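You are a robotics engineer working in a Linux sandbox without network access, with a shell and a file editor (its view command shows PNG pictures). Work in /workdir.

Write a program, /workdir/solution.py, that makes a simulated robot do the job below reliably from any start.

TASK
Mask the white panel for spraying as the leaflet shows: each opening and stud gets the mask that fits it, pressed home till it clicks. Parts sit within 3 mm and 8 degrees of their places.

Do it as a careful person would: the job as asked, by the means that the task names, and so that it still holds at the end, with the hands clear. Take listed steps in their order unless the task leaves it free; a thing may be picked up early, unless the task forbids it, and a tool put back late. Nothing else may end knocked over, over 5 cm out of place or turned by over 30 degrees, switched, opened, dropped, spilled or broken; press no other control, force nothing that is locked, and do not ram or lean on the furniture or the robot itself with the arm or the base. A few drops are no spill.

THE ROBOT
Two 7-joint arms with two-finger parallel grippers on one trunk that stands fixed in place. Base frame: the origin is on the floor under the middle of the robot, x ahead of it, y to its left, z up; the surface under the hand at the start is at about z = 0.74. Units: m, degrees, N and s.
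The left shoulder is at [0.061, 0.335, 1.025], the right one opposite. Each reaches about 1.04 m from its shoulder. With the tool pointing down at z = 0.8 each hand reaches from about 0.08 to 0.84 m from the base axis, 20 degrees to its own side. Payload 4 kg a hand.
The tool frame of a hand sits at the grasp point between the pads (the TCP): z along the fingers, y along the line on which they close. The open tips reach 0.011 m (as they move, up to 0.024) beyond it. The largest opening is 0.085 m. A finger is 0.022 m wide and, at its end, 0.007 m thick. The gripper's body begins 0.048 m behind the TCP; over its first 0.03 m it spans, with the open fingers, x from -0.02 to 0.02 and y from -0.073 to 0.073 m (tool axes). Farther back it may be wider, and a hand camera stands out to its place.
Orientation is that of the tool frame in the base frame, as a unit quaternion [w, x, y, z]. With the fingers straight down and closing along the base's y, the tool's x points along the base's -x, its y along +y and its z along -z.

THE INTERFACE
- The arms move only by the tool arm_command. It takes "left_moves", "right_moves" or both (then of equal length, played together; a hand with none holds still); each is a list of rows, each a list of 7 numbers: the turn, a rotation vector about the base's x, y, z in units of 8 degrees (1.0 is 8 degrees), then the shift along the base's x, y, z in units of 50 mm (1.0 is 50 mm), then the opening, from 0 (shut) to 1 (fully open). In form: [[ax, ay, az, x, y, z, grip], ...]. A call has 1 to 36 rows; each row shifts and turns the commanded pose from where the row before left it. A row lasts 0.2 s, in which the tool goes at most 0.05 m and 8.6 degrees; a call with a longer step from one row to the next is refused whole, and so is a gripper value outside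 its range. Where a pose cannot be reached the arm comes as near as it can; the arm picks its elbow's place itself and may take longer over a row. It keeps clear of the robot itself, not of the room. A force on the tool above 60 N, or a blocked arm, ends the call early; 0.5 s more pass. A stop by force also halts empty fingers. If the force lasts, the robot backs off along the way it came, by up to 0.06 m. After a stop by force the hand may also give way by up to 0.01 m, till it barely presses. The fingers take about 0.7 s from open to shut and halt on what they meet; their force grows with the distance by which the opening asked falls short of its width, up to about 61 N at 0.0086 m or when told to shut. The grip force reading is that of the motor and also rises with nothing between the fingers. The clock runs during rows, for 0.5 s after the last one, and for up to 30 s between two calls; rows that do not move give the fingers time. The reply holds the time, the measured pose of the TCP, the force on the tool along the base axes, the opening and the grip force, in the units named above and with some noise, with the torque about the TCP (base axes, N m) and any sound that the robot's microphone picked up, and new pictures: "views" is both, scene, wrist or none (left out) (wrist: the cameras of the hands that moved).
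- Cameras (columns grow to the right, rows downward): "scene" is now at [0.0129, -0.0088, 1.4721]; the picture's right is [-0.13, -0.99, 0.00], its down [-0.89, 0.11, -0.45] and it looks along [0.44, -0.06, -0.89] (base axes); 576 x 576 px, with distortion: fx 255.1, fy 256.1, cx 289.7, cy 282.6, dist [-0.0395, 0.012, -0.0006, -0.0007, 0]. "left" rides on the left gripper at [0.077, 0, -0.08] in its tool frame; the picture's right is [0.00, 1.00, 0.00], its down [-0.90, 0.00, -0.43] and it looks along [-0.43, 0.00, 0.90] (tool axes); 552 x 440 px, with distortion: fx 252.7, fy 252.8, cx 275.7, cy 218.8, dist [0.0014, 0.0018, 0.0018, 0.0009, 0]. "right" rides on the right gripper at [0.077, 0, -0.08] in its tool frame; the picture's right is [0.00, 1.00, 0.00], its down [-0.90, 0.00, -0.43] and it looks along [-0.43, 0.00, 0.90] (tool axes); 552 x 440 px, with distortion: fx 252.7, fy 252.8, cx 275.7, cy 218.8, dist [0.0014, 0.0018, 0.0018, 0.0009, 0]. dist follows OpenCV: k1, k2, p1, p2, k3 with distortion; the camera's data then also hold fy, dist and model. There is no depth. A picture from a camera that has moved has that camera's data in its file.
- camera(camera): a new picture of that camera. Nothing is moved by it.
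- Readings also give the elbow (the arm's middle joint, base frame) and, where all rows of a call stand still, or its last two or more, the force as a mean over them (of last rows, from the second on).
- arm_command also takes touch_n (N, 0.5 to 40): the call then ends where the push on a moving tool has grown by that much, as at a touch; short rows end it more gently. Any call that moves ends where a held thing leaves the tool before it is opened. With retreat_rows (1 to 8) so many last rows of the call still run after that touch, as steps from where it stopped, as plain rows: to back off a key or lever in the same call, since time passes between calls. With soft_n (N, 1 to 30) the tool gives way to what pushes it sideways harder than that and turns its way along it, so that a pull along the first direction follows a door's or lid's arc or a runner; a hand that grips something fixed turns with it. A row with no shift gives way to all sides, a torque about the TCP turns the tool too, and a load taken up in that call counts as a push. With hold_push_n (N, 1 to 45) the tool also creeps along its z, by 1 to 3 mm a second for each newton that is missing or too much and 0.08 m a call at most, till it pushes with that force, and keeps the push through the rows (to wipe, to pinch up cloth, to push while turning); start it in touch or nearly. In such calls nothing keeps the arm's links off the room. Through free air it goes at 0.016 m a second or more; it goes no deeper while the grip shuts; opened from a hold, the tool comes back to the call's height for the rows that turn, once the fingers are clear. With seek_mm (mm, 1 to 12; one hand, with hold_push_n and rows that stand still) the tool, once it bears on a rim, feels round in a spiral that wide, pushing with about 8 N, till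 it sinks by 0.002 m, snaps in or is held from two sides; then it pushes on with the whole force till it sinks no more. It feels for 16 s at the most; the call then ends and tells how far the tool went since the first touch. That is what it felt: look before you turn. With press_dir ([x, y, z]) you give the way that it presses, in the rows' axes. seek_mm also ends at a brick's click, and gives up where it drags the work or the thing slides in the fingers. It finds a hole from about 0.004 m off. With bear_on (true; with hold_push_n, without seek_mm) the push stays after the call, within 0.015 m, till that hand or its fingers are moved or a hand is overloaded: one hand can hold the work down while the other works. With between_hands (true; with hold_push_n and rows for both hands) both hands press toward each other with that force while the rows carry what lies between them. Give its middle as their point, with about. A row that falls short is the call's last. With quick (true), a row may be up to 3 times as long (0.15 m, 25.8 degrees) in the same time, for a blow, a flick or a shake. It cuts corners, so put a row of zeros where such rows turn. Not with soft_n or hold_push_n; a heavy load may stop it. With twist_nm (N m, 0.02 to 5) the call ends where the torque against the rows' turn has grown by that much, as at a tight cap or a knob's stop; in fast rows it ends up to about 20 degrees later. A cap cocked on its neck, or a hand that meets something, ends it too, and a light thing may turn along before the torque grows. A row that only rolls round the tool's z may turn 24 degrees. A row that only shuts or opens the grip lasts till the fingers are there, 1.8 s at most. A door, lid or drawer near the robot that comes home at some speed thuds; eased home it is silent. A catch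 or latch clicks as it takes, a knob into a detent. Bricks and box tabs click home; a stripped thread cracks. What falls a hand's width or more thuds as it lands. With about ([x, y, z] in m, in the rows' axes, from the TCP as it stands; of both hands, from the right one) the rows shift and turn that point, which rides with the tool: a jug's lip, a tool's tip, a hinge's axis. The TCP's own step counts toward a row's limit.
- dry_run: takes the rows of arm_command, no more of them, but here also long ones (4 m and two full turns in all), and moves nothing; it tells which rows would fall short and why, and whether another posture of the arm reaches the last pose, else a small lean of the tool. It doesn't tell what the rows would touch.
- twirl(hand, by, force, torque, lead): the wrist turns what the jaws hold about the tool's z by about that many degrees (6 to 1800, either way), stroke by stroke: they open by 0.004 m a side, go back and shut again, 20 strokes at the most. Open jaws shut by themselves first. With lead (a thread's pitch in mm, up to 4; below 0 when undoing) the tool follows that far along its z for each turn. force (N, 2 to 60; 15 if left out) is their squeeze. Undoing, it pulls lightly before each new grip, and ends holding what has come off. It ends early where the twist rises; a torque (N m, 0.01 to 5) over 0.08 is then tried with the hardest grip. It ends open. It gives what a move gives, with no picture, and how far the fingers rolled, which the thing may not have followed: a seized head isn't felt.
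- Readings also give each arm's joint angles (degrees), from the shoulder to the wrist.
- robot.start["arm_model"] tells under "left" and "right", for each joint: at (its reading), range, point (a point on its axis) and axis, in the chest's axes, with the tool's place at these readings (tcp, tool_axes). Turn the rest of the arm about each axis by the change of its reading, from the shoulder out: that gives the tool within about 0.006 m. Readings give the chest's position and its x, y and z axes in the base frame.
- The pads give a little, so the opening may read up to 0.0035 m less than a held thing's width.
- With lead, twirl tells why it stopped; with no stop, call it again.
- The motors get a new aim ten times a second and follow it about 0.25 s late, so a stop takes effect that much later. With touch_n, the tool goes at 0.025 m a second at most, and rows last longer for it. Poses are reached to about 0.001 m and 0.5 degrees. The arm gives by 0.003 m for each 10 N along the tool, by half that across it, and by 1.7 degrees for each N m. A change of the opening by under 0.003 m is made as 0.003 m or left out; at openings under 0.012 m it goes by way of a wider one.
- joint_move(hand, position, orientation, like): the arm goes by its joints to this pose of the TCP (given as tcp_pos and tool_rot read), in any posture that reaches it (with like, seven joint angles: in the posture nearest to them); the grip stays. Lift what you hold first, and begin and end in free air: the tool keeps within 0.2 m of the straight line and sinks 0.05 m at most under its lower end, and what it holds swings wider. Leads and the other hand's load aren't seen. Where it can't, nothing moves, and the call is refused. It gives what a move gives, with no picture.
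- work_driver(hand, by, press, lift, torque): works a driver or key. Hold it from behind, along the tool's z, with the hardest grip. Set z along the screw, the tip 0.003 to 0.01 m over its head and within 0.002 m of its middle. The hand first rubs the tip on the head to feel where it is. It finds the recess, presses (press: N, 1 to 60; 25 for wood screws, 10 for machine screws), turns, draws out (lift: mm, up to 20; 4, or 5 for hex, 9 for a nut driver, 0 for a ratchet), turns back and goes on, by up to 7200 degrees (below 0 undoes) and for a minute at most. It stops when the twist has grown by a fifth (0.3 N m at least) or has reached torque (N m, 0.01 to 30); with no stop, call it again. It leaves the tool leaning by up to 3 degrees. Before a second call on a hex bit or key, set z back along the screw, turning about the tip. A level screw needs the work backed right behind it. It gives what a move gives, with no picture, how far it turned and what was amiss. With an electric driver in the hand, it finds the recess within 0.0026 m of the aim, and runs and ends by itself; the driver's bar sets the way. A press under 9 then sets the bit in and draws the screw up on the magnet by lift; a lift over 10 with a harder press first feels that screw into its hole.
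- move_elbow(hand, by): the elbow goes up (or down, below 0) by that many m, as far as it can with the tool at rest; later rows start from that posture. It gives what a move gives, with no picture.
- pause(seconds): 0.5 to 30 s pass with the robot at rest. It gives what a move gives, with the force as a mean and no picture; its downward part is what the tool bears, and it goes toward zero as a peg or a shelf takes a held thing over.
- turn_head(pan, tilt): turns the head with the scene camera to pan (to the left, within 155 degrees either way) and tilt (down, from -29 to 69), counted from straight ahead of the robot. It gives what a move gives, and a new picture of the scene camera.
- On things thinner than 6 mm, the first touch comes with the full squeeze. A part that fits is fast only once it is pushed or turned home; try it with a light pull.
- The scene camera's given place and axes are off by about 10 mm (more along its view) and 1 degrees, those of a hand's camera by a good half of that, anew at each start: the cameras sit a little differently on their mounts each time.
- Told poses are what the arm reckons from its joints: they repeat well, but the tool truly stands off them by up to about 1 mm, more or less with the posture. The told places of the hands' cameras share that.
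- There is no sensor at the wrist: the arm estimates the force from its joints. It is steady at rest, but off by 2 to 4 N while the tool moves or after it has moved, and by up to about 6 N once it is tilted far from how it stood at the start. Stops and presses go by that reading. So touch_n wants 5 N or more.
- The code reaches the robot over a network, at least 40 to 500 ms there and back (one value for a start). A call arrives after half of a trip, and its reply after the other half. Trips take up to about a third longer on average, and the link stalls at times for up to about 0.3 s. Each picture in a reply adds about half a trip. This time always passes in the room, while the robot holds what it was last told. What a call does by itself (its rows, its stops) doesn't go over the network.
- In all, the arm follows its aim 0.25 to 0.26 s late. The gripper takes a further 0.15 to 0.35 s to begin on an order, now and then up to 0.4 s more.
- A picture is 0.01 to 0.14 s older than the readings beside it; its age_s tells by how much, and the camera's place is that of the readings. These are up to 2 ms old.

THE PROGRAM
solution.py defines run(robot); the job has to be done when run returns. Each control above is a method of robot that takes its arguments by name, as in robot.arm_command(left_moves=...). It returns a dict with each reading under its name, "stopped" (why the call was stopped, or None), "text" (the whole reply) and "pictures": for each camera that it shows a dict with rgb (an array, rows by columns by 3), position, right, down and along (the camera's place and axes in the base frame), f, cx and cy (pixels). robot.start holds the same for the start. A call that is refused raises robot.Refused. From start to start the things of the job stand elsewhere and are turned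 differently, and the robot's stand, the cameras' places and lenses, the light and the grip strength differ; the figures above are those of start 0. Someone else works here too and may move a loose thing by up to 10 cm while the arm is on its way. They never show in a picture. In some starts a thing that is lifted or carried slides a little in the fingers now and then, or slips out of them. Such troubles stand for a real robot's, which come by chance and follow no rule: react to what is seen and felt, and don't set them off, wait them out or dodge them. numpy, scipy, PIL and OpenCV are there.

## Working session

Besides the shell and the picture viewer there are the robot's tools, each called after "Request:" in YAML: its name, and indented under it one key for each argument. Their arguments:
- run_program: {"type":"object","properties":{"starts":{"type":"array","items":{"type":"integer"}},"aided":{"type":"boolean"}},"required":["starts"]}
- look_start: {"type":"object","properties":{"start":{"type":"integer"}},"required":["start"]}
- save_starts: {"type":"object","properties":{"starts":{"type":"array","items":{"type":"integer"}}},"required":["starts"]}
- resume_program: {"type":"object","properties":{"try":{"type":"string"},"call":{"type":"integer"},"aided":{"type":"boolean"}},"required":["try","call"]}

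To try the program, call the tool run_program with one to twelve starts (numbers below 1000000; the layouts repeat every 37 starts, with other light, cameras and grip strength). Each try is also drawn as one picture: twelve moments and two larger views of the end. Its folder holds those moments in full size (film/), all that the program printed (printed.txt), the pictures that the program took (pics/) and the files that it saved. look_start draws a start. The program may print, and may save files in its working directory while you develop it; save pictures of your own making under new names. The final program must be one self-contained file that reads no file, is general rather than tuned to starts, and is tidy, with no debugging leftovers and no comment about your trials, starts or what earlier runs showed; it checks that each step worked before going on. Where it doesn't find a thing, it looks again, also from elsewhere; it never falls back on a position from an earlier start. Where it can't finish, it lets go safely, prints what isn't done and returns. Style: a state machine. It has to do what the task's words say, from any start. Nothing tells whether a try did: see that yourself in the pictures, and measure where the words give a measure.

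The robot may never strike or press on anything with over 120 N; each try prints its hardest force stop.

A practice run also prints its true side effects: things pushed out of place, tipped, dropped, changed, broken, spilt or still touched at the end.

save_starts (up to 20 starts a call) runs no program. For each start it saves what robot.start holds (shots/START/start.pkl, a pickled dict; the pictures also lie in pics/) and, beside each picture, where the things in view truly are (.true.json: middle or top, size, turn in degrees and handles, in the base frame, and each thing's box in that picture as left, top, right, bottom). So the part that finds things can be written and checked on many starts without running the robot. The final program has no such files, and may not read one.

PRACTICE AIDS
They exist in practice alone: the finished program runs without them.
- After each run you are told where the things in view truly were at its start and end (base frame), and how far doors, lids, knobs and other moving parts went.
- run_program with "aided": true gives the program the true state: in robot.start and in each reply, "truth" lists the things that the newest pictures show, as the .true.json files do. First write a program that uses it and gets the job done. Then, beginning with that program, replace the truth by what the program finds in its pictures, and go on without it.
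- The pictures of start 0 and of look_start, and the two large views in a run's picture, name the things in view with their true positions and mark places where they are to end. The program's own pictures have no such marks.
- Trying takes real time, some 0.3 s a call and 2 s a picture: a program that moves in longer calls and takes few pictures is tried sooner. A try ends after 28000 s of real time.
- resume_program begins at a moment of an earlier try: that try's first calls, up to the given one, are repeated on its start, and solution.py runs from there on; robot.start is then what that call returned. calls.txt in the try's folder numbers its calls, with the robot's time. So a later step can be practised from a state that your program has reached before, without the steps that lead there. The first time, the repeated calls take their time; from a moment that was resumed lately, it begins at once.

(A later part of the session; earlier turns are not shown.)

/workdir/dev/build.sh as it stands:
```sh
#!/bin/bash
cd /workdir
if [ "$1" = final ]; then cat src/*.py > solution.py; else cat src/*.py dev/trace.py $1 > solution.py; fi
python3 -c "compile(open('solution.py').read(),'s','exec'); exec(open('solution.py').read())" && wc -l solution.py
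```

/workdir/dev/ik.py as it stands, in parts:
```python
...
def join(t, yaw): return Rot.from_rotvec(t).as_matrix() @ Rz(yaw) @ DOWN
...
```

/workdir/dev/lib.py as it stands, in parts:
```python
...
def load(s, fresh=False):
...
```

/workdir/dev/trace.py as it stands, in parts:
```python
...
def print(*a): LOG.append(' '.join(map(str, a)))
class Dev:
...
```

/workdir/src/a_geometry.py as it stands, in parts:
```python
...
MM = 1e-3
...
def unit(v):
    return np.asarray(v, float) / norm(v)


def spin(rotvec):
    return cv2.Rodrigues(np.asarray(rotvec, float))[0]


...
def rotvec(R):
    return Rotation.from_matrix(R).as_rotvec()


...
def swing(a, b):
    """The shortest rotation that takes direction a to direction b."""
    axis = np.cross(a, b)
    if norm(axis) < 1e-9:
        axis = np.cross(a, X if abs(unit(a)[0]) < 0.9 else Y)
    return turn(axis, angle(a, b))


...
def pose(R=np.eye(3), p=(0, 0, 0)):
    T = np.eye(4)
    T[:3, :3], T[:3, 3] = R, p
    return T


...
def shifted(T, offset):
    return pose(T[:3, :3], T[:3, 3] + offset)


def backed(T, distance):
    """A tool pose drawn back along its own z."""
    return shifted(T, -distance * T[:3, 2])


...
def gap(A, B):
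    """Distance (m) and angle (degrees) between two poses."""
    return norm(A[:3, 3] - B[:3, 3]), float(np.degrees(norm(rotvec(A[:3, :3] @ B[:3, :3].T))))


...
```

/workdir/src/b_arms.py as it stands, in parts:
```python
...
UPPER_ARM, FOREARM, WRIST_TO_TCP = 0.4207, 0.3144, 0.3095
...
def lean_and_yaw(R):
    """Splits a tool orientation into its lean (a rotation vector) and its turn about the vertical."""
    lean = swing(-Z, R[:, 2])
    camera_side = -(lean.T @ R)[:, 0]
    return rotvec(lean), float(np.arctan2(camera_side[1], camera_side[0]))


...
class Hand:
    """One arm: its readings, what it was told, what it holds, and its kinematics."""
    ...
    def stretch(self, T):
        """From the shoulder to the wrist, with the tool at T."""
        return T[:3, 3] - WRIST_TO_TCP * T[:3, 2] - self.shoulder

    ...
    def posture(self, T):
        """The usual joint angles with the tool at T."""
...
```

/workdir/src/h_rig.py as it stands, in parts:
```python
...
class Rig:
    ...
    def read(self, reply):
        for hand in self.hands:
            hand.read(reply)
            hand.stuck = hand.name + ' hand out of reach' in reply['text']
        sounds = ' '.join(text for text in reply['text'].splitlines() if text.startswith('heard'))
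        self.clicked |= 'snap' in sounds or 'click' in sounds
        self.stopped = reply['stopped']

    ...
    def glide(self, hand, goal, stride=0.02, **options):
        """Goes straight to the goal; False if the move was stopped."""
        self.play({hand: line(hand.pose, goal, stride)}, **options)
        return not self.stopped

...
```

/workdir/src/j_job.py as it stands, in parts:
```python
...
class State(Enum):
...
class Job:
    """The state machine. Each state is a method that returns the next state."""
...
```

```bash
cd /workdir; python3 dev/odd.py 022 | cut -c1-210
```

```text
== 022_start1 END calls 635 sim 1258 real 1159 seated 13
[0 0s] LOCATE 
    found b0.93 p0.89 p0.89 g0.94 b0.89 b0.86 y0.88 y0.87 y0.88 r0.85 r0.88 r0.86 r0.88 panel [624.4   0.8]
[77 149s] PICK purple [-20 326   9] tilt 96 left cost 1.9 lean 4 pitch 100 w 31 gap 4.0 
    JOINT_MOVE left
[175 373s] PICK blue [ -91 -127   11] tilt 100 right cost 5.0 lean 25 pitch 80 w 21 gap 2.5 
    JOINT_MOVE right
[199 432s] SEAT left open 11.7 pitch 9
    JOINT_MOVE right
[235 510s] SEAT left open 9.6 pitch 0
    press 8:12.8[0.4,-0.6] 10(-3,2) o12.3 | 8:1.2[-0.4,0.8] 3(4,-1) o12.3 | 22:-0.5[0.2,1.5] 24(2,2) o12.3* | 3:-0.5[0.2,1.3] 5(4,-0) o12.3*
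[264 563s] HAND_OVER left open 9.6 pitch 90
    hollow -1.50
[289 612s] PICK yellow [-132 -291    8] tilt 90 right cost 0.7 lean 0 pitch 90 w 26 gap 4.0 MOVE hollow 0.33
    JOINT_MOVE left
[312 668s] HAND_OVER left open 9.3 pitch 90
[348 729s] HAND_OVER left open 13.5 pitch 90
[417 851s] PICK red [-88  99   8] tilt 92 left cost 3.0 lean 10 pitch 82 w 25 gap 4.0 MOVE 
pick: the fingers missed the small plug
[425 868s] RECOVER 
[427 871s] SURVEY 
    found r0.81 r0.89 panel [624.4   0.8]
[446 897s] PICK red [-89  58   8] tilt 92 left cost 3.8 lean 16 pitch 79 w 25 gap 4.0 MOVE 
pick: the fingers missed the small plug
[454 919s] RECOVER 
[456 922s] SURVEY 
    found r0.87 r0.89 panel [624.4   0.8]
[475 945s] PICK red [-89  89   8] tilt 92 left cost 3.4 lean 10 pitch 102 w 34 gap 4.0 MOVE 
pick: the fingers missed the small plug
[483 967s] RECOVER 
[485 970s] SURVEY 
    found r0.88 r0.89 panel [624.4   0.8]
[504 995s] PICK red [-86  49   8] tilt 92 left cost 3.4 lean 10 pitch 82 w 25 gap 4.0 MOVE 
pick: the fingers missed the small plug
[511 1016s] RECOVER 
[513 1019s] SURVEY 
    found r0.89 r0.89 panel [624.4   0.8]
[554 1093s] HAND_OVER left open 13.5 pitch 90
[610 1197s] SEAT left open 11.7 pitch 1
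    text: right hand out of reach, approached as far as the arm can: row 2 (row 2: the arm would meet the other arm; short by 0.027 m and 0.0 degrees)
forces 22 34 34 34 22 22 22 22 22 22 22 22 22 | moves 4
== 022_start11 END calls 465 sim 950 real 867 seated 13
[0 0s] LOCATE 
    found b0.95 p0.91 p0.90 g0.94 b0.89 b0.91 y0.90 y0.89 y0.90 r0.86 r0.87 r0.88 r0.86 panel [624.7  -0.3]
[187 375s] SEAT left open 12.0 pitch 9
    JOINT_MOVE right
[237 484s] PICK yellow [ -48 -324    7] tilt 90 right cost 1.3 lean 0 pitch 90 w 13 gap 4.0 hollow 0.39
    JOINT_MOVE left
[250 517s] HAND_OVER right open 10.8 pitch 90
[295 598s] SEAT left open 10.8 pitch 0
    press 8:1.6[0.9,-0.0] 8(-1,2) o12.8 | 22:1.4[0.8,0.1] 23(-4,3) o12.8 | 34:-2.3[0.1,0.6] 34(-4,4) o12.8* | 3:-2.6[0.4,0.5] 3(0,-0) o12.8*
[329 669s] SEAT right open 12.0 pitch 0
    text: left hand out of reach, approached as far as the arm can: row 2 (row 2: the arm would meet the other arm; short by 0.005 m and 0.0 degrees)
[458 929s] INSPECT 
    text: right hand out of reach, approached as far as the arm can: row 5 (row 5: the arm would meet the other arm; short by 0.012 m and 0.0 degrees)
    JOINT_MOVE right
forces 22 22 34 22 34 34 22 22 34 22 22 22 22 | moves 1
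== 022_start12 END calls 522 sim 1007 real 917 seated 13
[0 0s] LOCATE 
    found b0.95 p0.90 p0.90 g0.94 b0.90 b0.89 y0.91 y0.90 y0.91 r0.88 r0.88 r0.86 r0.88 panel [625.4  99.7]
[94 174s] PICK purple [-183  208    7] tilt 96 left cost 3.1 lean 6 pitch 90 w 31 gap 4.0 
    JOINT_MOVE left
[202 383s] SEAT left open 11.6 pitch 0
    text: right hand out of reach, approached as far as the arm can: row 36 (row 36: the arm would meet the other arm; short by 0.02 m and 0.0 degrees)
[207 406s] SEAT left open 11.6 pitch 2
[349 668s] SEAT right open 12.0 pitch 0
seat: the small plug doesn't show between the fingers
[353 680s] RECOVER right open 12.0 pitch 0
[371 713s] PICK red [-136  -44    7] tilt 92 right cost 1.4 lean 2 pitch 90 w 14 gap 4.0 
    JOINT_MOVE left
[389 756s] SEAT left open 12.0 pitch 0
    text: right hand out of reach, approached as far as the arm can: row 34 (row 34: the arm would meet the other arm; short by 0.006 m and 4.0 degrees)
[458 893s] HAND_OVER right open 13.7 pitch 90
    stopped: stopped in row 13 (right hand): the held thing left the tool; the commanded pose is now the measured one
hand over: stopped in row 13 (right hand): the held thing left the tool; the commanded pose is now the measured one
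[459 896s] RECOVER right open 0.0 pitch 90
[461 898s] SURVEY 
    JOINT_MOVE left
    found r0.85 panel [625.4  99.7]
[500 962s] SEAT left open 12.0 pitch 0
    stopped: stopped in row 9 (left hand): it sank and bears again, or is held from two sides; the commanded pose is now the measured one
    press 8:10.0[0.3,0.1] 9(-3,0) o12.3 | S8:2.2[-0.4,-0.4] 0(0,-1) o12.3 | 22:1.1[-1.1,-1.2] 25(-4,-1) o12.3* | 3:1.1[-0.9,-1.1] 4(-0,-2) o12.3*
[515 988s] INSPECT 
    JOINT_MOVE right
forces 22 22 34 34 22 22 34 22 34 22 8 22 22 | moves 2
== 022_start4 END calls 229 sim 423 real 406 seated 5
[0 0s] LOCATE 
    found b0.94 p0.93 p0.88 g0.94 b0.91 b0.89 y0.90 y0.91 y0.91 r0.86 r0.86 r0.87 r0.86 panel [725.1 -49.7]
[22 36s] PICK black [-177  222   15] tilt 0 left cost 2.2 lean 20 pitch 20 w 31 gap 4.0 
[24 38s] PICK black [-186  217   15] tilt 0 left cost 2.2 lean 20 pitch 20 w 31 gap 4.0 
[26 39s] PICK black [-188  208   15] tilt 0 left cost 2.2 lean 20 pitch 20 w 31 gap 4.0 
[34 50s] SEAT left open 30.4 pitch 20
    stopped: stopped in row 9 (left hand): the arm was blocked; the commanded pose is now the measured one
[193 355s] HAND_OVER right open 20.0 pitch 80
hand over: it found no way there; nothing moved
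[194 358s] RECOVER right open 20.0 pitch 80
recover: it found no way there; nothing moved
[196 361s] RECOVER right open 20.0 pitch 80
recover: it found no way there; nothing moved
[198 363s] RECOVER right open 20.0 pitch 80
recover: it found no way there; nothing moved
[200 366s] RECOVER right open 20.0 pitch 80
recover: it found no way there; nothing moved
[202 368s] RECOVER right open 20.0 pitch 80
recover: it found no way there; nothing moved
[204 371s] RECOVER right open 20.0 pitch 80
recover: it found no way there; nothing moved
[206 374s] RECOVER right open 20.0 pitch 80
recover: it found no way there; nothing moved
[208 376s] RECOVER right open 20.0 pitch 80
recover: it found no way there; nothing moved
[210 379s] RECOVER right open 20.0 pitch 80
recover: it found no way there; nothing moved
[212 381s] RECOVER right open 20.0 pitch 80
recover: it found no way there; nothing moved
[214 384s] RECOVER right open 20.0 pitch 80
recover: it found no way there; nothing moved
[216 388s] RECOVER right open 20.0 pitch 80
    text: right hand out of reach, approached as far as the arm can: row 1 (row 1: joint 6, 7 at its end (1 is at the shoulder); short by 0.015 m and 0.0 degrees)
recover: it found no way there; nothing moved
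[218 389s] RECOVER right open 20.0 pitch 80
    text: right hand out of reach, approached as far as the arm can: row 1 (row 1: joint 6, 7 at its end (1 is at the shoulder); short by 0.016 m and 0.0 degrees)
recover: it found no way there; nothing moved
[220 391s] RECOVER right open 20.0 pitch 80
    text: right hand out of reach, approached as far as the arm can: row 1 (row 1: joint 6, 7 at its end (1 is at the shoulder); short by 0.016 m and 0.0 degrees)
recover: it found no way there; nothing moved
[222 393s] GIVE_UP right open 20.0 pitch 80
[222 393s] SET_DOWN right open 20.0 pitch 80
    text: right hand out of reach, approached as far as the arm can: row 1 (row 1: joint 6, 7 at its end (1 is at the shoulder); short by 0.016 m and 0.0 degrees)
give up: it found no way there; nothing moved
[223 394s] FINISH right open 20.0 pitch 80
    text: right hand out of reach, approached as far as the arm can: row 20 (row 20: the arm would meet the robot's body; short by 0.005 m and 0.0 degrees)
     heard: thud
    text: right hand out of reach, approached as far as the arm can: row 3 (row 3: joint 6, 7 at its end (1 is at the shoulder); short by 0.02 m and 0.0 degrees)
    JOINT_MOVE right
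not done: 1 x medium plug
not done: 3 x cap
not done: 4 x small plug
forces 34 22 22 34 22 | moves 2
== 022_start5 END calls 519 sim 1013 real 983 seated 13
[0 0s] LOCATE 
    found b0.93 p0.89 p0.87 g0.95 b0.88 b0.88 y0.87 y0.81 y0.91 r0.83 r0.87 r0.87 r0.86 panel [574.7   0.7]
[112 227s] PICK green [-141 -267   17] tilt 0 right cost 0.1 lean 0 pitch 0 w 17 gap 4.0 
    JOINT_MOVE left
[156 316s] SEAT left open 12.0 pitch 1
    press 8:1.9[0.3,0.3] 7(-2,2) o12.3 | 22:1.6[0.1,0.2] 22(-2,4) o12.3 | 34:-4.1[-0.4,0.6] 33(-2,5) o12.3* | 3:-4.1[-0.0,0.6] 2(0,1) o12.3*
[318 620s] SEAT left open 9.9 pitch 0
    press 8:13.5[-0.2,-0.9] 7(1,-0) o12.3 | 8:2.0[1.2,0.7] 8(2,1) o12.3 | 22:1.7[1.2,0.9] 23(-1,3) o12.3 | 34:-3.1[1.1,1.2] 34(-3,3) o12.3* | 3:-3.3[1.3,1.0] 1(3,-2) o12.3*
[352 686s] HAND_OVER left open 13.5 pitch 90
[404 778s] SEAT left open 11.7 pitch 0
    text: right hand out of reach, approached as far as the arm can: row 36 (row 36: the arm would meet the other arm; short by 0.006 m and 4.0 degrees)
[497 972s] SEAT left open 12.0 pitch 0
    stopped: stopped in row 9 (left hand): it sank and bears again, or is held from two sides; the commanded pose is now the measured one
    press 8:8.7[-0.2,-0.6] 8(-1,1) o12.3 | S8:1.2[-1.0,1.1] 1(0,0) o12.3 | 22:-0.4[-0.8,0.9] 23(-2,2) o12.3* | 3:-0.5[-0.8,0.7] 3(2,-1) o12.3*
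forces 22 22 22 34 34 22 22 22 34 22 22 22 22 | moves 6
== 022_start6 END calls 507 sim 973 real 926 seated 13
[0 0s] LOCATE 
    found b0.94 p0.89 p0.91 g0.94 b0.86 b0.89 y0.89 y0.88 y0.89 r0.84 r0.87 r0.86 r0.86 panel [574.9   0.1]
[74 138s] PICK purple [-154  310    8] tilt 96 left cost 1.7 lean 6 pitch 90 w 31 gap 4.0 
    JOINT_MOVE right
[218 422s] HAND_OVER right open 9.2 pitch 90
    hollow -1.50
[226 446s] PICK yellow [-130  -70    7] tilt 90 right cost 1.3 lean 0 pitch 90 w 13 gap 4.0 hollow 0.55
    hollow -1.84
[228 448s] PICK yellow [-127  -68    7] tilt 90 right cost 1.3 lean 0 pitch 90 w 13 gap 4.0 hollow 1.29
[280 537s] SEAT right open 10.4 pitch 0
    press 8:1.4[0.8,0.2] 9(-1,-1) o12.5 | 22:1.1[0.8,0.2] 23(-3,-2) o12.5 | 34:-8.5[0.6,-0.2] 33(-1,-1) o12.5* | 3:-8.5[0.8,-0.2] 2(3,1) o12.5*
[331 652s] HAND_OVER left open 9.2 pitch 90
    hollow -1.45
[334 656s] HAND_OVER left open 9.2 pitch 90
    hollow -1.43
[487 923s] SEAT left open 12.0 pitch 0
    text: right hand out of reach, approached as far as the arm can: row 36 (row 36: the arm would meet the other arm; short by 0.014 m and 0.0 degrees)
forces 34 22 22 22 34 22 22 34 22 34 34 22 22 | moves 5
```

```bash
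cd /workdir; sed -n 1,20p runs/022_start4/log.txt | cut -c1-200; echo ...; grep -n "" runs/022_start4/log.txt | sed -n '/\[15[0-9] /,/\[196/p' | cut -c1-200; python3 - <<'EOF'
import pickle, numpy as np
np.set_printoptions(precision=3, suppress=True, linewidth=200)
J = pickle.load(open('/workdir/runs/022_start4/joints.pkl', 'rb'))
for c, st, r in J:
    if 184 <= c <= 200 or c > 220: print(c, st, 'R', np.array(r['right_tcp_pos']), np.array(r['right_joint angles']).round(), np.array(r['right_elbow']), np.array(r['right_tool_rot']))
EOF
```

```text
[0 0s] LOCATE 
    found b0.94 p0.93 p0.88 g0.94 b0.91 b0.89 y0.90 y0.91 y0.91 r0.86 r0.86 r0.87 r0.86 panel [725.1 -49.7]
[19 21s] PICK black [-170  227   15] tilt 0 left cost 2.2 lean 20 pitch 20 w 31 gap 4.0 
    reg 27 [-1.   0.6  0.3 -1.2 -2.6 -0.7]
    fit 0.82 d [-7.2 -5.1  0. ] 0.0deg terr [5.6 6.9 0. ] 0
[22 36s] PICK black [-177  222   15] tilt 0 left cost 2.2 lean 20 pitch 20 w 31 gap 4.0 
    reg 25 [-1.1  0.6  0.4 -1.2 -3.7 -0.8]
    fit 0.73 d [-9.1 -5.3 -0. ] 0.0deg terr [5.4 9.6 0. ] 0
[24 38s] PICK black [-186  217   15] tilt 0 left cost 2.2 lean 20 pitch 20 w 31 gap 4.0 
    reg 23 [-1.   0.8  0.5 -1.2 -3.3 -0.7]
    fit 0.92 d [-1.6 -9.4  0. ] 0.0deg terr [3.8 0.2 0. ] 0
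[26 39s] PICK black [-188  208   15] tilt 0 left cost 2.2 lean 20 pitch 20 w 31 gap 4.0 
    reg 22 [-1.1  0.7  0.6 -1.3 -3.5 -1.2]
    fit 0.92 d [-0.2 -0.1 -0. ] 0.0deg terr [3.6 0.1 0. ] 0
[34 50s] SEAT left open 30.4 pitch 20
    reg 237 [-0.5 -1.5 -0.3 -0.9  0.5  1.4]
    reg 315 [ 2.3 -0.3 -1.4 -1.1  0.4  0.3]
    fit 0.91 d [ 4.3 -1.8 -1.4] 1.9deg terr [ 1.3 -1.5 -1.6] 1
    stopped: stopped in row 9 (left hand): the arm was blocked; the commanded pose is now the measured one
    press 8:0.6[0.8,-0.9] 10(-2,3) o32.0 | 22:-0.1[0.4,-1.0] 26(-4,4) o32.0 | 34:-1.4[0.2,-1.4] 1(-1,3) o32.0* | 3:-1.4[0.2,-1.3] 7(-2,4) o32.0*
...
59:[151 270s] PICK blue [-110  -88   10] tilt 100 right cost 2.4 lean 10 pitch 90 w 21 gap 2.5 
60:    reg 146 [ 2.4 -1.1 -0.9 -1.3  0.7  0.6]
61:    fit 0.94 d [-0.2  0.2  0. ] 0.1deg terr [ 0.1 -0.2  0.3] -1
62:[160 288s] HAND_OVER right open 19.6 pitch 90
63:    fit 0.83 d [-0.4  0.3  0.2] 1.8deg terr [-0.4  2.5  0.5] 1
64:    fit 0.83 d [-0.4  0.   0.2] 2.5deg terr [-0.4  2.1  0.5] 1
65:[170 304s] SEAT left open 11.5 pitch 10
66:    reg 181 [-0.2 -1.1  0.1  0.6  0.7  2. ]
67:    reg 264 [ 1.7 -2.   0.1  0.4  0.7 -0.1]
68:    fit 0.95 d [ 0.4 -0.9 -1.5] 1.0deg terr [ 0.4 -0.1 -0.9] -0
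69:    press 8:0.8[0.8,-0.1] 10(-3,2) o12.4 | 22:-0.5[0.3,0.2] 26(-5,2) o12.4* | 3:-0.5[0.6,0.0] 6(-1,0) o12.4*
70:    fit 0.95 d [ 0.3 -0.  -0.5] 0.1deg terr [ 0.4  0.3 -1.3] 0
71:[186 337s] PICK blue [ -87 -306   10] tilt 100 right cost 4.6 lean 25 pitch 80 w 21 gap 4.0 
72:    reg 60 [ 1.7  1.4 -1.   4.2  1.   0.7]
73:    fit 0.93 d [-0.2  0.1  0. ] 0.1deg terr [-0.2 -0.2  0.3] -1
74:[193 355s] HAND_OVER right open 20.0 pitch 80
75:hand over: it found no way there; nothing moved
76:[194 358s] RECOVER right open 20.0 pitch 80
77:recover: it found no way there; nothing moved
78:[196 361s] RECOVER right open 20.0 pitch 80
184 seat R [0.587 0.031 0.815] [ 97.  87.  73.  95. -23.  18. -72.] [0.016 0.088 1.041] [ 0.071  0.831 -0.107  0.541]
185 seat R [0.587 0.031 0.815] [ 97.  87.  73.  95. -23.  18. -72.] [0.016 0.088 1.041] [ 0.071  0.831 -0.107  0.541]
187 pick R [0.587 0.031 0.816] [  76.   64.   27.   94.   78.   42. -151.] [0.156 0.038 1.205] [ 0.07   0.831 -0.108  0.541]
188 pick R [ 0.65  -0.381  0.831] [-16.  58.   2.  58. 155. -77. -92.] [ 0.402 -0.431  1.249] [-0.202  0.831  0.512  0.08 ]
190 pick R [ 0.646 -0.367  0.803] [-15.  59.   1.  62. 155. -73. -91.] [ 0.407 -0.427  1.242] [-0.202  0.831  0.512  0.08 ]
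191 pick R [ 0.643 -0.352  0.771] [-13.  61.   2.  64. 154. -69. -91.] [ 0.417 -0.419  1.23 ] [-0.201  0.832  0.511  0.074]
192 pick R [ 0.643 -0.352  0.771] [-13.  61.   2.  64. 154. -69. -91.] [ 0.417 -0.419  1.23 ] [-0.201  0.832  0.511  0.074]
193 pick R [ 0.643 -0.352  0.796] [-13.  59.   1.  63. 155. -71. -92.] [ 0.409 -0.418  1.243] [-0.201  0.832  0.511  0.074]
194 hand_over R [ 0.593 -0.352  0.981] [-14.  41.   2.  64. 157. -87. -98.] [ 0.325 -0.403  1.343] [-0.201  0.832  0.511  0.074]
195 recover R [ 0.593 -0.352  0.98 ] [-14.  41.   2.  64. 157. -87. -98.] [ 0.325 -0.403  1.343] [-0.201  0.832  0.511  0.074]
196 recover R [ 0.543 -0.352  1.   ] [-15.  33.   3.  75. 157. -85. -95.] [ 0.281 -0.394  1.377] [-0.201  0.832  0.511  0.074]
197 recover R [ 0.543 -0.352  1.   ] [-15.  33.   3.  75. 157. -85. -95.] [ 0.281 -0.395  1.377] [-0.201  0.832  0.511  0.074]
198 recover R [ 0.493 -0.352  1.02 ] [-17.  26.   2.  83. 158. -85. -94.] [ 0.235 -0.389  1.403] [-0.201  0.832  0.511  0.074]
199 recover R [ 0.493 -0.352  1.02 ] [-17.  26.   2.  83. 158. -85. -94.] [ 0.235 -0.389  1.403] [-0.201  0.832  0.511  0.074]
200 recover R [ 0.443 -0.352  1.04 ] [-18.  19.   3.  90. 158. -85. -92.] [ 0.189 -0.378  1.423] [-0.201  0.832  0.511  0.074]
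221 recover R [ 0.038 -0.351  1.202] [  63.  -56.   13.  100.  172. -118. -175.] [-0.092 -0.641  1.264] [-0.2    0.831  0.514  0.074]
222 recover R [ 0.036 -0.35   1.202] [  63.  -56.   13.  100.  172. -117. -175.] [-0.095 -0.641  1.262] [-0.204  0.83   0.513  0.077]
223 set_down R [ 0.035 -0.349  1.203] [  62.  -56.   13.  100.  171. -118. -175.] [-0.096 -0.64   1.263] [-0.204  0.83   0.513  0.077]
224 finish R [ 0.035 -0.349  1.108] [  49.  -61.   21.  118.  175. -110. -155.] [-0.178 -0.61   1.23 ] [-0.204  0.83   0.513  0.077]
225 finish R [ 0.035 -0.349  1.108] [  49.  -61.   21.  118.  175. -110. -155.] [-0.178 -0.61   1.23 ] [-0.204  0.83   0.513  0.077]
226 finish R [ 0.035 -0.349  1.168] [  49.  -56.   19.  107.  172. -116. -157.] [-0.164 -0.595  1.262] [-0.204  0.83   0.513  0.077]
227 finish R [ 0.002 -0.347  1.18 ] [  58.  -59.   10.  104.  168. -117. -175.] [-0.128 -0.639  1.24 ] [-0.204  0.83   0.513  0.077]
228 finish R [ 0.401 -0.4    1.04 ] [-66.  17. -70.  99.  17.  75. 123.] [ 0.099 -0.443  1.428] [ 0.     0.424  0.906 -0.001]
229 finish R [ 0.399 -0.4    0.96 ] [-60.  23. -64. 110.  23.  62. 116.] [ 0.13  -0.47   1.415] [ 0.     0.424  0.906 -0.001]
```

View /workdir/runs/022_start4/film.png

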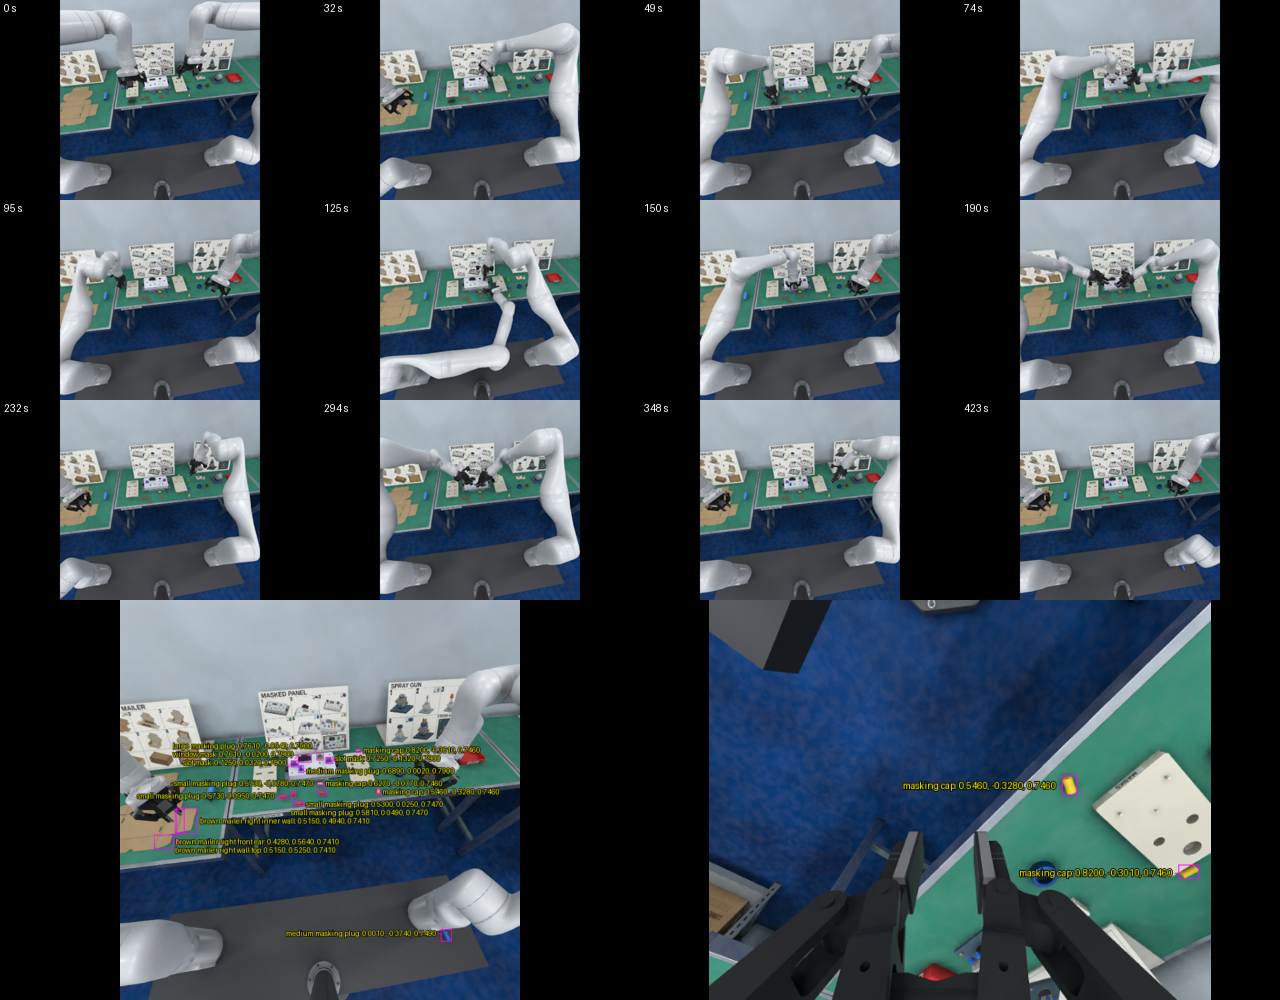

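```bash
cd /workdir; cat > dev/post.py <<'EOF'
import sys, glob, pickle
exec(''.join(open(f).read() for f in sorted(glob.glob('/workdir/src/*.py'))))
np.set_printoptions(precision=0, suppress=True, linewidth=200)
def swivel(h):
    s = unit(h.stretch(h.pose)); up = unit(Z - s[2] * s); out = h.side * np.array([-s[1], s[0], 0]) / np.hypot(*s[:2]); e = h.elbow - h.shoulder
    return np.degrees(np.arctan2(e @ out, e @ up))
if __name__ == '__main__':
  for run in sys.argv[1:]:
    for d in sorted(glob.glob(f'/workdir/runs/{run}*')):
        J = pickle.load(open(d + '/joints.pkl', 'rb'))
        for name in ('left', 'right'):
            prev = None
            for c, st, r in J:
                h = Hand(name, r); row = (c, st, h.posture(h.pose)[4:], h.joints[4:], swivel(h), h.pose, lean_and_yaw(h.pose[:3, :3]))
                if prev and (gap(prev[5], h.pose)[0] > 0.002 or abs(row[4] - prev[4]) > 5) and (abs(row[4] - 15) > 50 and abs(row[4] - prev[4]) > 15 or (row[3][1] < 0) != (prev[3][1] < 0)):
                    print(d[-7:], name[0], c, prev[1][:4], '->', st[:4], 'model', prev[2], '->', row[2], 'actual', prev[3], '->', row[3], 'sw %.0f -> %.0f' % (prev[4], row[4]), 'FLIP' * bool(row[3][1] < 0))
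                prev = row
EOF
python3 dev/post.py 022 | cut -c1-190 | head -70
```

```text
_start1 l 62 seat -> seat model [-48.  42. 123.] -> [ 100.   89. -151.] actual [-47.  42. 122.] -> [-94. -74.  29.] sw 22 -> 2 FLIP
_start1 l 79 pick -> pick model [  91.   94. -138.] -> [ 15.  75. 124.] actual [-100.  -81.   42.] -> [ 16.  75. 124.] sw 4 -> 22 
_start1 l 86 pick -> hand model [ 31.  48. -66.] -> [-55.  37. 137.] actual [ 12.  44. -52.] -> [36. 29. 62.] sw 7 -> 67 
_start1 l 275 hand -> seat model [-40.  41. 112.] -> [  94.   84. -158.] actual [-33.  38. 107.] -> [-108.  -51.   26.] sw 26 -> -18 FLIP
_start1 l 291 pick -> pick model [  82.   91. -143.] -> [ 15.  75. 123.] actual [-115.  -64.   45.] -> [ 16.  75. 123.] sw -11 -> 22 
_start1 l 323 hand -> seat model [-39.  41. -70.] -> [-71.  48. 111.] actual [-36.  40. -72.] -> [16. 22. 39.] sw 23 -> 72 
_start1 l 374 seat -> pick model [-55.  62. 127.] -> [27. 46. 11.] actual [-84.  83. 134.] -> [-46.  56.  78.] sw -13 -> -38 
_start1 l 545 set_ -> pick model [24. 55. 35.] -> [ 25.  57. -61.] actual [-24.  55.  71.] -> [-43.  65. -12.] sw -19 -> -39 
_start1 l 579 seat -> pick model [-63.  53. 142.] -> [ 24.  54. -35.] actual [-90.  85. 150.] -> [-52.  68.  24.] sw -19 -> -47 
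_start1 r 28 pick -> seat model [ 19.  61. 121.] -> [ 101.   89. -156.] actual [  5.  58. 136.] -> [  49.   36. -140.] sw 7 -> -48 
_start1 r 160 seat -> seat model [-40.  40. -67.] -> [  97.   84. -159.] actual [-48.  44. -61.] -> [-97. -35.  21.] sw 14 -> -29 FLIP
_start1 r 177 pick -> pick model [  84.   89. -144.] -> [ 15.  75. 124.] actual [-117.  -57.   46.] -> [ 17.  75. 123.] sw -17 -> 22 
_start1 r 183 pick -> pick model [ 92.  25. -62.] -> [101.  24. -69.] actual [ 8.  1. 16.] -> [ 8. -3. 15.] sw -5 -> -5 FLIP
_start1 r 185 pick -> pick model [100.  25. -69.] -> [ 91.  24. -60.] actual [ 8. -3. 15.] -> [ 8.  1. 15.] sw -5 -> -4 
_start1 r 196 hand -> seat model [-40.  41. -68.] -> [  99.   85. -165.] actual [-52.  48. -59.] -> [-90. -38.  12.] sw 10 -> -27 FLIP
_start1 r 201 seat -> seat model [  88.   96. -144.] -> [ 15.  75. 124.] actual [-113.  -67.   42.] -> [ 17.  75. 123.] sw -15 -> 22 
_start1 r 203 seat -> seat model [ 19.  61. 120.] -> [  93.   84. -153.] actual [ 23.  62. 116.] -> [  48.   39. -134.] sw 26 -> -38 
_start1 r 236 hand -> seat model [-39.  41. -69.] -> [-51.  63. 137.] actual [-38.  40. -70.] -> [25. 52. 86.] sw 23 -> 84 
_start1 r 614 seat -> seat model [ 19.  61. 121.] -> [  99.   88. -145.] actual [ 16.  59. 124.] -> [  28.   41. -119.] sw 18 -> -56 
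start11 l 151 seat -> seat model [-40.  41. -68.] -> [-56.  69. 144.] actual [-18.  35. -86.] -> [43. 60. 76.] sw 36 -> 108 
start11 l 223 hand -> seat model [-40.  41. 112.] -> [  96.   82. -153.] actual [-17.  35.  93.] -> [-109.  -49.   31.] sw 36 -> -19 FLIP
start11 l 239 pick -> pick model [  85.   88. -139.] -> [ 15.  75. 124.] actual [-115.  -61.   49.] -> [ 16.  75. 124.] sw -12 -> 22 
start11 l 333 seat -> seat model [ 19.  61. 121.] -> [  99.   88. -145.] actual [ 20.  61. 121.] -> [  25.   40. -117.] sw 21 -> -58 
start11 l 365 hand -> seat model [-40.  41. -68.] -> [-48.  65. 141.] actual [-48.  46. -61.] -> [  4.  51. 103.] sw 14 -> 67 
start11 l 420 pick -> set_ model [37. 60. 71.] -> [ 15.  64. -45.] actual [ -9.  53. 103.] -> [-45.  75.  -5.] sw -18 -> -38 
start11 r 28 pick -> seat model [ 19.  61. 121.] -> [ 100.   80. -149.] actual [  8.  58. 134.] -> [-32.  26. -67.] sw 9 -> -80 
start11 r 61 seat -> seat model [ 18.  61. 120.] -> [  99.   89. -150.] actual [ 34.  68. 104.] -> [  53.   47. -139.] sw 39 -> -38 
start11 r 173 pick -> pick model [ 93.  25. -63.] -> [100.  24. -68.] actual [-20.   0.  43.] -> [-20.  -2.  43.] sw -5 -> -4 FLIP
start11 r 175 pick -> pick model [100.  24. -68.] -> [ 90.  24. -58.] actual [-20.  -2.  43.] -> [-19.   2.  43.] sw -3 -> -5 
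start11 r 184 hand -> seat model [-40.  41. -67.] -> [  99.   86. -166.] actual [-64.  59. -49.] -> [-88. -46.  10.] sw -4 -> -19 FLIP
start11 r 189 seat -> seat model [  88.   97. -144.] -> [ 15.  75. 124.] actual [-114.  -66.   43.] -> [ 17.  75. 123.] sw -16 -> 22 
start11 r 191 seat -> seat model [ 19.  61. 120.] -> [  93.   84. -153.] actual [ 23.  62. 117.] -> [  48.   38. -135.] sw 25 -> -38 
start11 r 262 hand -> seat model [-39.  41. -69.] -> [-49.  53. 135.] actual [-38.  41. -70.] -> [28. 44. 76.] sw 22 -> 77 
start11 r 443 hand -> seat model [-40.  41. -67.] -> [  95.   82. -144.] actual [-76.  74. -43.] -> [-128.  -37.   52.] sw -23 -> -36 FLIP
start11 r 460 insp -> insp model [  89.   85. -135.] -> [ 15.  75. 124.] actual [-133.  -50.   60.] -> [ 16.  75. 123.] sw -30 -> 22 
start12 l 81 hand -> seat model [-40.  51. -55.] -> [ 102.   69. -123.] actual [-61.  68. -39.] -> [-80. -26.  46.] sw -4 -> -24 FLIP
start12 l 96 pick -> pick model [  96.   89. -112.] -> [ 15.  75. 124.] actual [-94. -49.  67.] -> [ 16.  75. 124.] sw -21 -> 22 
start12 l 357 seat -> seat model [  95.   84. -162.] -> [-41.  81. 129.] actual [  86.   65. -162.] -> [120. -91. -43.] sw 0 -> -1 FLIP
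start12 l 373 pick -> pick model [-42.  83. 123.] -> [ 15.  75. 123.] actual [121. -94. -47.] -> [ 17.  75. 123.] sw -1 -> 22 
start12 r 46 pick -> seat model [ 18.  61. 121.] -> [  98.   89. -140.] actual [  4.  58. 138.] -> [  26.   47. -117.] sw 6 -> -54 
start12 r 205 seat -> seat model [ 19.  60. 121.] -> [  89.   85. -138.] actual [ 19.  60. 122.] -> [  27.   50. -114.] sw 20 -> -45 
start12 r 393 seat -> seat model [ 19.  61. 121.] -> [  96.   88. -126.] actual [ 19.  61. 121.] -> [  17.   59. -106.] sw 21 -> -58 
start12 r 502 seat -> seat model [-42.  35. -75.] -> [-131.   57.  150.] actual [-63.  47. -61.] -> [  6. -28.  44.] sw 3 -> 78 FLIP
start12 r 517 insp -> insp model [-137.   47.  140.] -> [ 15.  75. 124.] actual [-10. -32.  36.] -> [ 17.  75. 122.] sw 69 -> 23 
_start4 l 68 hand -> seat model [-32.  50. -92.] -> [ 103.   81. -132.] actual [-53.  60. -79.] -> [-14.  44. -90.] sw 2 -> -85 
_start4 r 172 seat -> seat model [ 19.  61. 120.] -> [ 104.   78. -150.] actual [  9.  58. 132.] -> [-23.  18. -72.] sw 10 -> -74 
_start4 r 188 pick -> pick model [ 104.   78. -150.] -> [-3. 74. 76.] actual [  78.   42. -151.] -> [155. -77. -92.] sw -23 -> 0 FLIP
_start4 r 216 reco -> reco model [ -6. 121. 110.] -> [  1. 128. 130.] actual [ 174. -118. -103.] -> [ 172. -118. -175.] sw 54 -> 142 FLIP
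_start4 r 224 set_ -> fini model [  3. 129. 134.] -> [  4. 112. 134.] actual [ 171. -118. -175.] -> [ 175. -110. -155.] sw 145 -> 127 FLIP
_start4 r 227 fini -> fini model [  3. 123. 134.] -> [  9. 125. 149.] actual [ 172. -116. -157.] -> [ 168. -117. -175.] sw 127 -> 155 FLIP
_start4 r 228 fini -> fini model [  9. 125. 149.] -> [ 15.  75. 123.] actual [ 168. -117. -175.] -> [ 17.  75. 123.] sw 155 -> 22 
_start5 l 86 pick -> hand model [ 41.  36. -96.] -> [-64.  33. 138.] actual [ 39.  35. -94.] -> [64. 32. 25.] sw 20 -> 78 
_start5 l 98 seat -> seat model [-54.  39. 130.] -> [  91.   84. -150.] actual [-52.  38. 129.] -> [-122.  -51.   40.] sw 22 -> -24 FLIP
_start5 l 114 pick -> pick model [  81.   92. -137.] -> [ 15.  75. 124.] actual [-122.  -66.   53.] -> [ 16.  75. 124.] sw -14 -> 21 
_start5 l 422 seat -> pick model [ 20.  69. 116.] -> [ 23.  57. -39.] actual [-34.  73. 148.] -> [-57.  74.  19.] sw -31 -> -55 
_start5 l 476 pick -> set_ model [ 22.  62. 146.] -> [  28.   47. -124.] actual [ -6.  60. 163.] -> [-55.  62. -58.] sw -3 -> -46 
_start5 r 247 seat -> pick model [-54.  59. 144.] -> [  23.   62. -124.] actual [-53.  58. 144.] -> [-40.  68. -82.] sw 23 -> -36 
_start5 r 407 seat -> seat model [ 19.  61. 120.] -> [  95.   91. -148.] actual [ -0.  58. 142.] -> [  46.   50. -133.] sw 1 -> -40 
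_start6 l 345 hand -> seat model [-45.  36. -63.] -> [-78.  46. 121.] actual [-47.  37. -61.] -> [ 2. 14. 52.] sw 20 -> 66 
_start6 r 26 pick -> seat model [ 19.  61. 121.] -> [  96.   91. -160.] actual [  5.  58. 137.] -> [  58.   45. -148.] sw 6 -> -36 
_start6 r 60 hand -> seat model [-54.  38. -50.] -> [ 100.   59. -136.] actual [-57.  40. -47.] -> [  5.  -8. -46.] sw 18 -> -38 FLIP
_start6 r 76 pick -> pick model [  88.   94. -105.] -> [ 15.  75. 124.] actual [-108.  -65.   80.] -> [ 16.  75. 123.] sw -12 -> 22 
_start6 r 219 pick -> hand model [ 39.  31. -57.] -> [-56.  29. 126.] actual [ 50.  37. -67.] -> [66. 35. 20.] sw 29 -> 76 
_start6 r 297 seat -> pick model [ 19.  62. 104.] -> [ 22.  64. -58.] actual [-28.  65. 138.] -> [-59.  81.  -9.] sw -22 -> -59 
_start6 r 490 seat -> seat model [ 18.  61. 120.] -> [  90.   85. -144.] actual [ 16.  60. 124.] -> [  39.   45. -123.] sw 18 -> -39 
```

```bash
cd /workdir; cat > /tmp/x.py <<'EOF'

def swivel(h):
    s = unit(h.stretch(h.pose)); up = unit(Z - s[2] * s); out = h.side * np.array([-s[1], s[0], 0]) / np.hypot(*s[:2]); e = h.elbow - h.shoulder
    return np.degrees(np.arctan2(e @ out, e @ up))
def locate(self):
    Dev.job = self; rig = self.rig; L, h = rig.hands; h.grip = 0
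    def show(tag, h=h): print(tag, 't %.1f' % Dev.t, h.pose[:3, 3] * 1000, h.joints.round(), 'sw %.0f' % swivel(h), 'open %.1f' % (h.opening / MM))
    def jm(goal, h=h):
        x, y, z, w = Rotation.from_matrix(goal[:3, :3]).as_quat().tolist()
        try: rig.read(rig.robot.joint_move(hand=h.name, position=goal[:3, 3].tolist(), orientation=[w, x, y, z], like=h.posture(goal).tolist())); return True
        except rig.robot.Refused as e: print('refused', e); return False
    show('start')
    rig.glide(h, shifted(h.pose, (-0.05, 0, 0.19))); show('up')
    jm(shifted(h.park, 0.08 * Z)); show('park?')
    wrist = backed(h.pose, WRIST_TO_TCP)[:3, 3]
    rig.glide(h, shifted(h.pose, np.array([0.25, -0.4, 1.27]) - wrist)); show('back')
    for k in range(4):
        if h.joints[5] > 0: break
        wrist = backed(h.pose, WRIST_TO_TCP)
        turned = pose(spin(0.4 * rotvec(swing(h.pose[:3, 2], wrist[:3, 3] - h.elbow))) @ wrist[:3, :3], wrist[:3, 3])
        rig.glide(h, backed(turned, -WRIST_TO_TCP)); show('aligned')
        jm(shifted(h.park, 0.08 * Z)); show('park?')
    for step in (24, 8, 3):
        show('before %d' % step, L)
        for sign in (1, -1):
            n = 192 // step
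            for k in range(0, n, 32):
                rig.read(rig.robot.arm_command(left_moves=[[0, 0, -sign * step / 8, 0, 0, 0, 1]] * min(32, n - k) + [[0, 0, 0, 0, 0, 0, 1]] * 2))
            show('roll', L)
        rig.read(rig.robot.pause(seconds=3)); show('pause', L)
    rig.read(rig.robot.arm_command(left_moves=[[0, 0, -1, 0, 0, 0, 1]] * 24)); show('roll', L)
    rig.read(rig.robot.move_elbow(hand='left', by=0.2)); show('elbow', L)
    rig.read(rig.robot.move_elbow(hand='left', by=-0.02)); show('elbow', L)
    rig.read(rig.robot.arm_command(left_moves=[[0, 0, 0, 0, 0, 0.02, 1], [0, 0, 0, 0, 0, -0.02, 1]] * 10)); show('wiggle', L)
    return State.DONE
Job.locate = locate
_w = dev_wrap
def dev_wrap(robot):
    d = _w(robot); d.pause = staticmethod(robot.pause); return d
EOF
dev/build.sh /tmp/x.py; grep -n "def swing" -A8 src/a*; grep -n "def backed" -A4 src/a*
```

```text
2274 solution.py
43:def swing(a, b):
44-    """The shortest rotation that takes direction a to direction b."""
45-    axis = np.cross(a, b)
46-    if norm(axis) < 1e-9:
47-        axis = np.cross(a, X if abs(unit(a)[0]) < 0.9 else Y)
48-    return turn(axis, angle(a, b))
49-
50-
51-def axes(z, x):
76:def backed(T, distance):
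77-    """A tool pose drawn back along its own z."""
78-    return shifted(T, -distance * T[:3, 2])
79-
80-
```

Request:
resume_program:
  try: "022_start4"
  call: 193

```text
start 4: the program ran to its end; ended at 442 s after 26 calls; force stops 0; side effects: mk button is still touched; picture: runs/023_start4/film.png
truly, at the start (base frame, m): window mask middle [0.555, 0.178, 0.755], turned -90.0 degrees; slot mask middle [0.631, -0.026, 0.748], turned -125.0 degrees; slot mask middle [0.732, 0.264, 0.748], turned -24.0 degrees; large masking plug middle [0.735, -0.373, 0.757], turned -75.0 degrees; medium masking plug middle [0.638, -0.355, 0.749], turned -117.0 degrees; medium masking plug middle [0.615, -0.137, 0.749], turned 176.0 degrees; masking cap middle [0.546, -0.328, 0.746], turned 157.0 degrees; masking cap middle [0.82, -0.301, 0.746], turned 84.0 degrees; masking cap middle [0.627, -0.077, 0.746], turned -105.0 degrees; small masking plug middle [0.53, 0.025, 0.747], turned 82.0 degrees; small masking plug middle [0.573, 0.095, 0.747], turned -103.0 degrees; small masking plug middle [0.573, -0.078, 0.747], turned -116.0 degrees; small masking plug middle [0.581, 0.049, 0.747], turned -12.0 degrees; retaining ring middle [0.64, -0.46, 0.748], turned 90.0 degrees; air cap middle [0.64, -0.54, 0.758], turned -90.0 degrees
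truly, at the end (base frame, m): window mask middle [0.761, -0.02, 0.79], turned 90.0 degrees; slot mask middle [0.725, 0.032, 0.79], turned -90.0 degrees; slot mask middle [0.725, -0.132, 0.79], turned 90.0 degrees; large masking plug middle [0.761, -0.094, 0.79], turned -134.0 degrees; medium masking plug middle [0.485, -0.469, 1.05], turned 148.0 degrees; medium masking plug middle [0.689, 0.002, 0.79], turned -133.0 degrees; masking cap middle [0.546, -0.328, 0.746], turned 157.0 degrees; masking cap middle [0.82, -0.301, 0.746], turned 84.0 degrees; masking cap middle [0.627, -0.077, 0.746], turned -105.0 degrees; small masking plug middle [0.53, 0.025, 0.747], turned 82.0 degrees; small masking plug middle [0.573, 0.095, 0.747], turned -103.0 degrees; small masking plug middle [0.573, -0.078, 0.747], turned -116.0 degrees; small masking plug middle [0.581, 0.049, 0.747], turned -12.0 degrees; brown mailer right inner wall middle [0.515, 0.494, 0.741], turned to 0.0 degrees (shut 90.0, open 0.0); brown mailer right front ear middle [0.428, 0.564, 0.741], turned to -0.0 degrees (shut 90.0, open 0.0); brown mailer right wall top middle [0.515, 0.525, 0.741], turned to 0.0 degrees (shut 90.0, open 0.0)
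truly, parts that move: brown mailer right inner wall turns from 90 (shut) to 0 (open) degrees: 0 at the start, 0 to 0 on the way, 0 at the end; brown mailer right front ear turns from 90 (shut) to 0 (open) degrees: -0 at the start, -0 to -0 on the way, -0 at the end; brown mailer right lid wing turns from 90 (shut) to 0 (open) degrees: 0 at the start, 0 to 0 on the way, 0 at the end; brown mailer right wall top turns from 90 (shut) to 0 (open) degrees: 0 at the start, 0 to 0 on the way, 0 at the end
not done: 1 x window mask
not done: 2 x slot mask
not done: 1 x large plug
not done: 2 x medium plug
not done: 3 x cap
not done: 4 x small plug
END calls 18 sim 442 real 85 seated 0
```

```bash
cd /workdir; cat runs/023_start4/log.txt | cut -c1-200
```

```text
start t 0.0 [ 643.7 -352.2  796.2] [-13.  59.   1.  63. 155. -71. -92.] sw 1 open 20.0
up t 358.1 [ 593.9 -351.9  985.5] [-14.  41.   2.  64. 157. -88. -98.] sw 0 open 20.0
refused it found no way there; nothing moved
park? t 358.1 [ 593.9 -351.9  985.5] [-14.  41.   2.  64. 157. -88. -98.] sw 0 open 20.0
back t 362.9 [ 224.5 -272.3  989.7] [-16.  -9.   3. 131. 158. -72. -88.] sw 2 open 20.0
aligned t 365.4 [ 357.2 -348.1  984.7] [-18.  -8.   2. 131. 157. -44. -87.] sw 1 open 20.0
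refused it found no way there; nothing moved
park? t 365.4 [ 357.2 -348.1  984.7] [-18.  -8.   2. 131. 157. -44. -87.] sw 1 open 20.0
aligned t 367.5 [ 425.1 -402.5 1016.2] [-19.  -8.   2. 131. 156. -27. -85.] sw 1 open 20.0
refused it found no way there; nothing moved
park? t 367.5 [ 425.1 -402.5 1016.2] [-19.  -8.   2. 131. 156. -27. -85.] sw 1 open 20.0
aligned t 369.1 [ 459.2 -436.6 1045.8] [-19.  -8.   1. 131. 154. -16. -84.] sw 1 open 20.0
refused it found no way there; nothing moved
park? t 369.1 [ 459.2 -436.6 1045.8] [-19.  -8.   1. 131. 154. -16. -84.] sw 1 open 20.0
aligned t 370.5 [ 476.2 -455.2 1066.9] [-19.  -8.   1. 131. 154. -10. -84.] sw 1 open 20.0
refused it found no way there; nothing moved
park? t 370.5 [ 476.2 -455.2 1066.9] [-19.  -8.   1. 131. 154. -10. -84.] sw 1 open 20.0
before 24 t 370.5 [398.8 399.9 960.2] [  1.  11.  16. 112.  -3.  58. 146.] sw -2 open 21.6
    text: left hand out of reach, approached as far as the arm can: row 5 (row 5: joint 6, 7 at its end (1 is at the shoulder); short by 0.0 m and 5.0 degrees)
roll t 374.8 [399.6 399.9 960.3] [ -51.   78. -126.  110.   64.  118.  176.] sw 110 open 85.1
roll t 378.1 [399.2 399.3 960.1] [-16.  11.  -5. 111.   1.  58.  63.] sw 2 open 85.1
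pause t 378.1 [399.3 399.3 960. ] [-16.  11.  -5. 111.   1.  58.  63.] sw 2 open 85.1
before 8 t 378.1 [399.3 399.3 960. ] [-16.  11.  -5. 111.   1.  58.  63.] sw 2 open 85.1
roll t 387.7 [399.1 399.3 959.6] [ -51.   78. -126.  110.   64.  117.  175.] sw 110 open 85.1
roll t 393.5 [399.4 399.3 959.8] [-66.  34. -82. 110.  36.  70.  24.] sw 42 open 85.1
pause t 393.5 [399.3 399.3 959.7] [-66.  34. -82. 110.  36.  70.  24.] sw 42 open 85.1
before 3 t 393.5 [399.3 399.3 959.7] [-66.  34. -82. 110.  36.  70.  24.] sw 42 open 85.1
roll t 411.8 [398.7 399.6 960.3] [ -51.   78. -126.  110.   64.  117.  175.] sw 110 open 85.1
roll t 426.5 [399.1 399.4 960. ] [-66.  34. -82. 110.  37.  70.  24.] sw 43 open 85.1
pause t 426.5 [399.1 399.4 960. ] [-66.  34. -82. 110.  37.  70.  24.] sw 43 open 85.1
roll t 435.4 [398.7 399.6 960.1] [ -51.   78. -126.  110.   64.  118.  176.] sw 110 open 85.1
elbow t 436.3 [398.8 399.3 960. ] [ -51.   78. -126.  110.   63.  118.  175.] sw 110 open 85.1
elbow t 437.2 [398.8 399.3 960. ] [ -51.   78. -126.  110.   63.  118.  175.] sw 110 open 85.1
wiggle t 441.7 [398.8 399.4 960.5] [ -51.   78. -126.  110.   63.  118.  175.] sw 110 open 85.1
not done: 1 x window mask
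not done: 2 x slot mask
not done: 1 x large plug
not done: 2 x medium plug
not done: 3 x cap
not done: 4 x small plug
END calls 18 sim 442 real 85 seated 0
```

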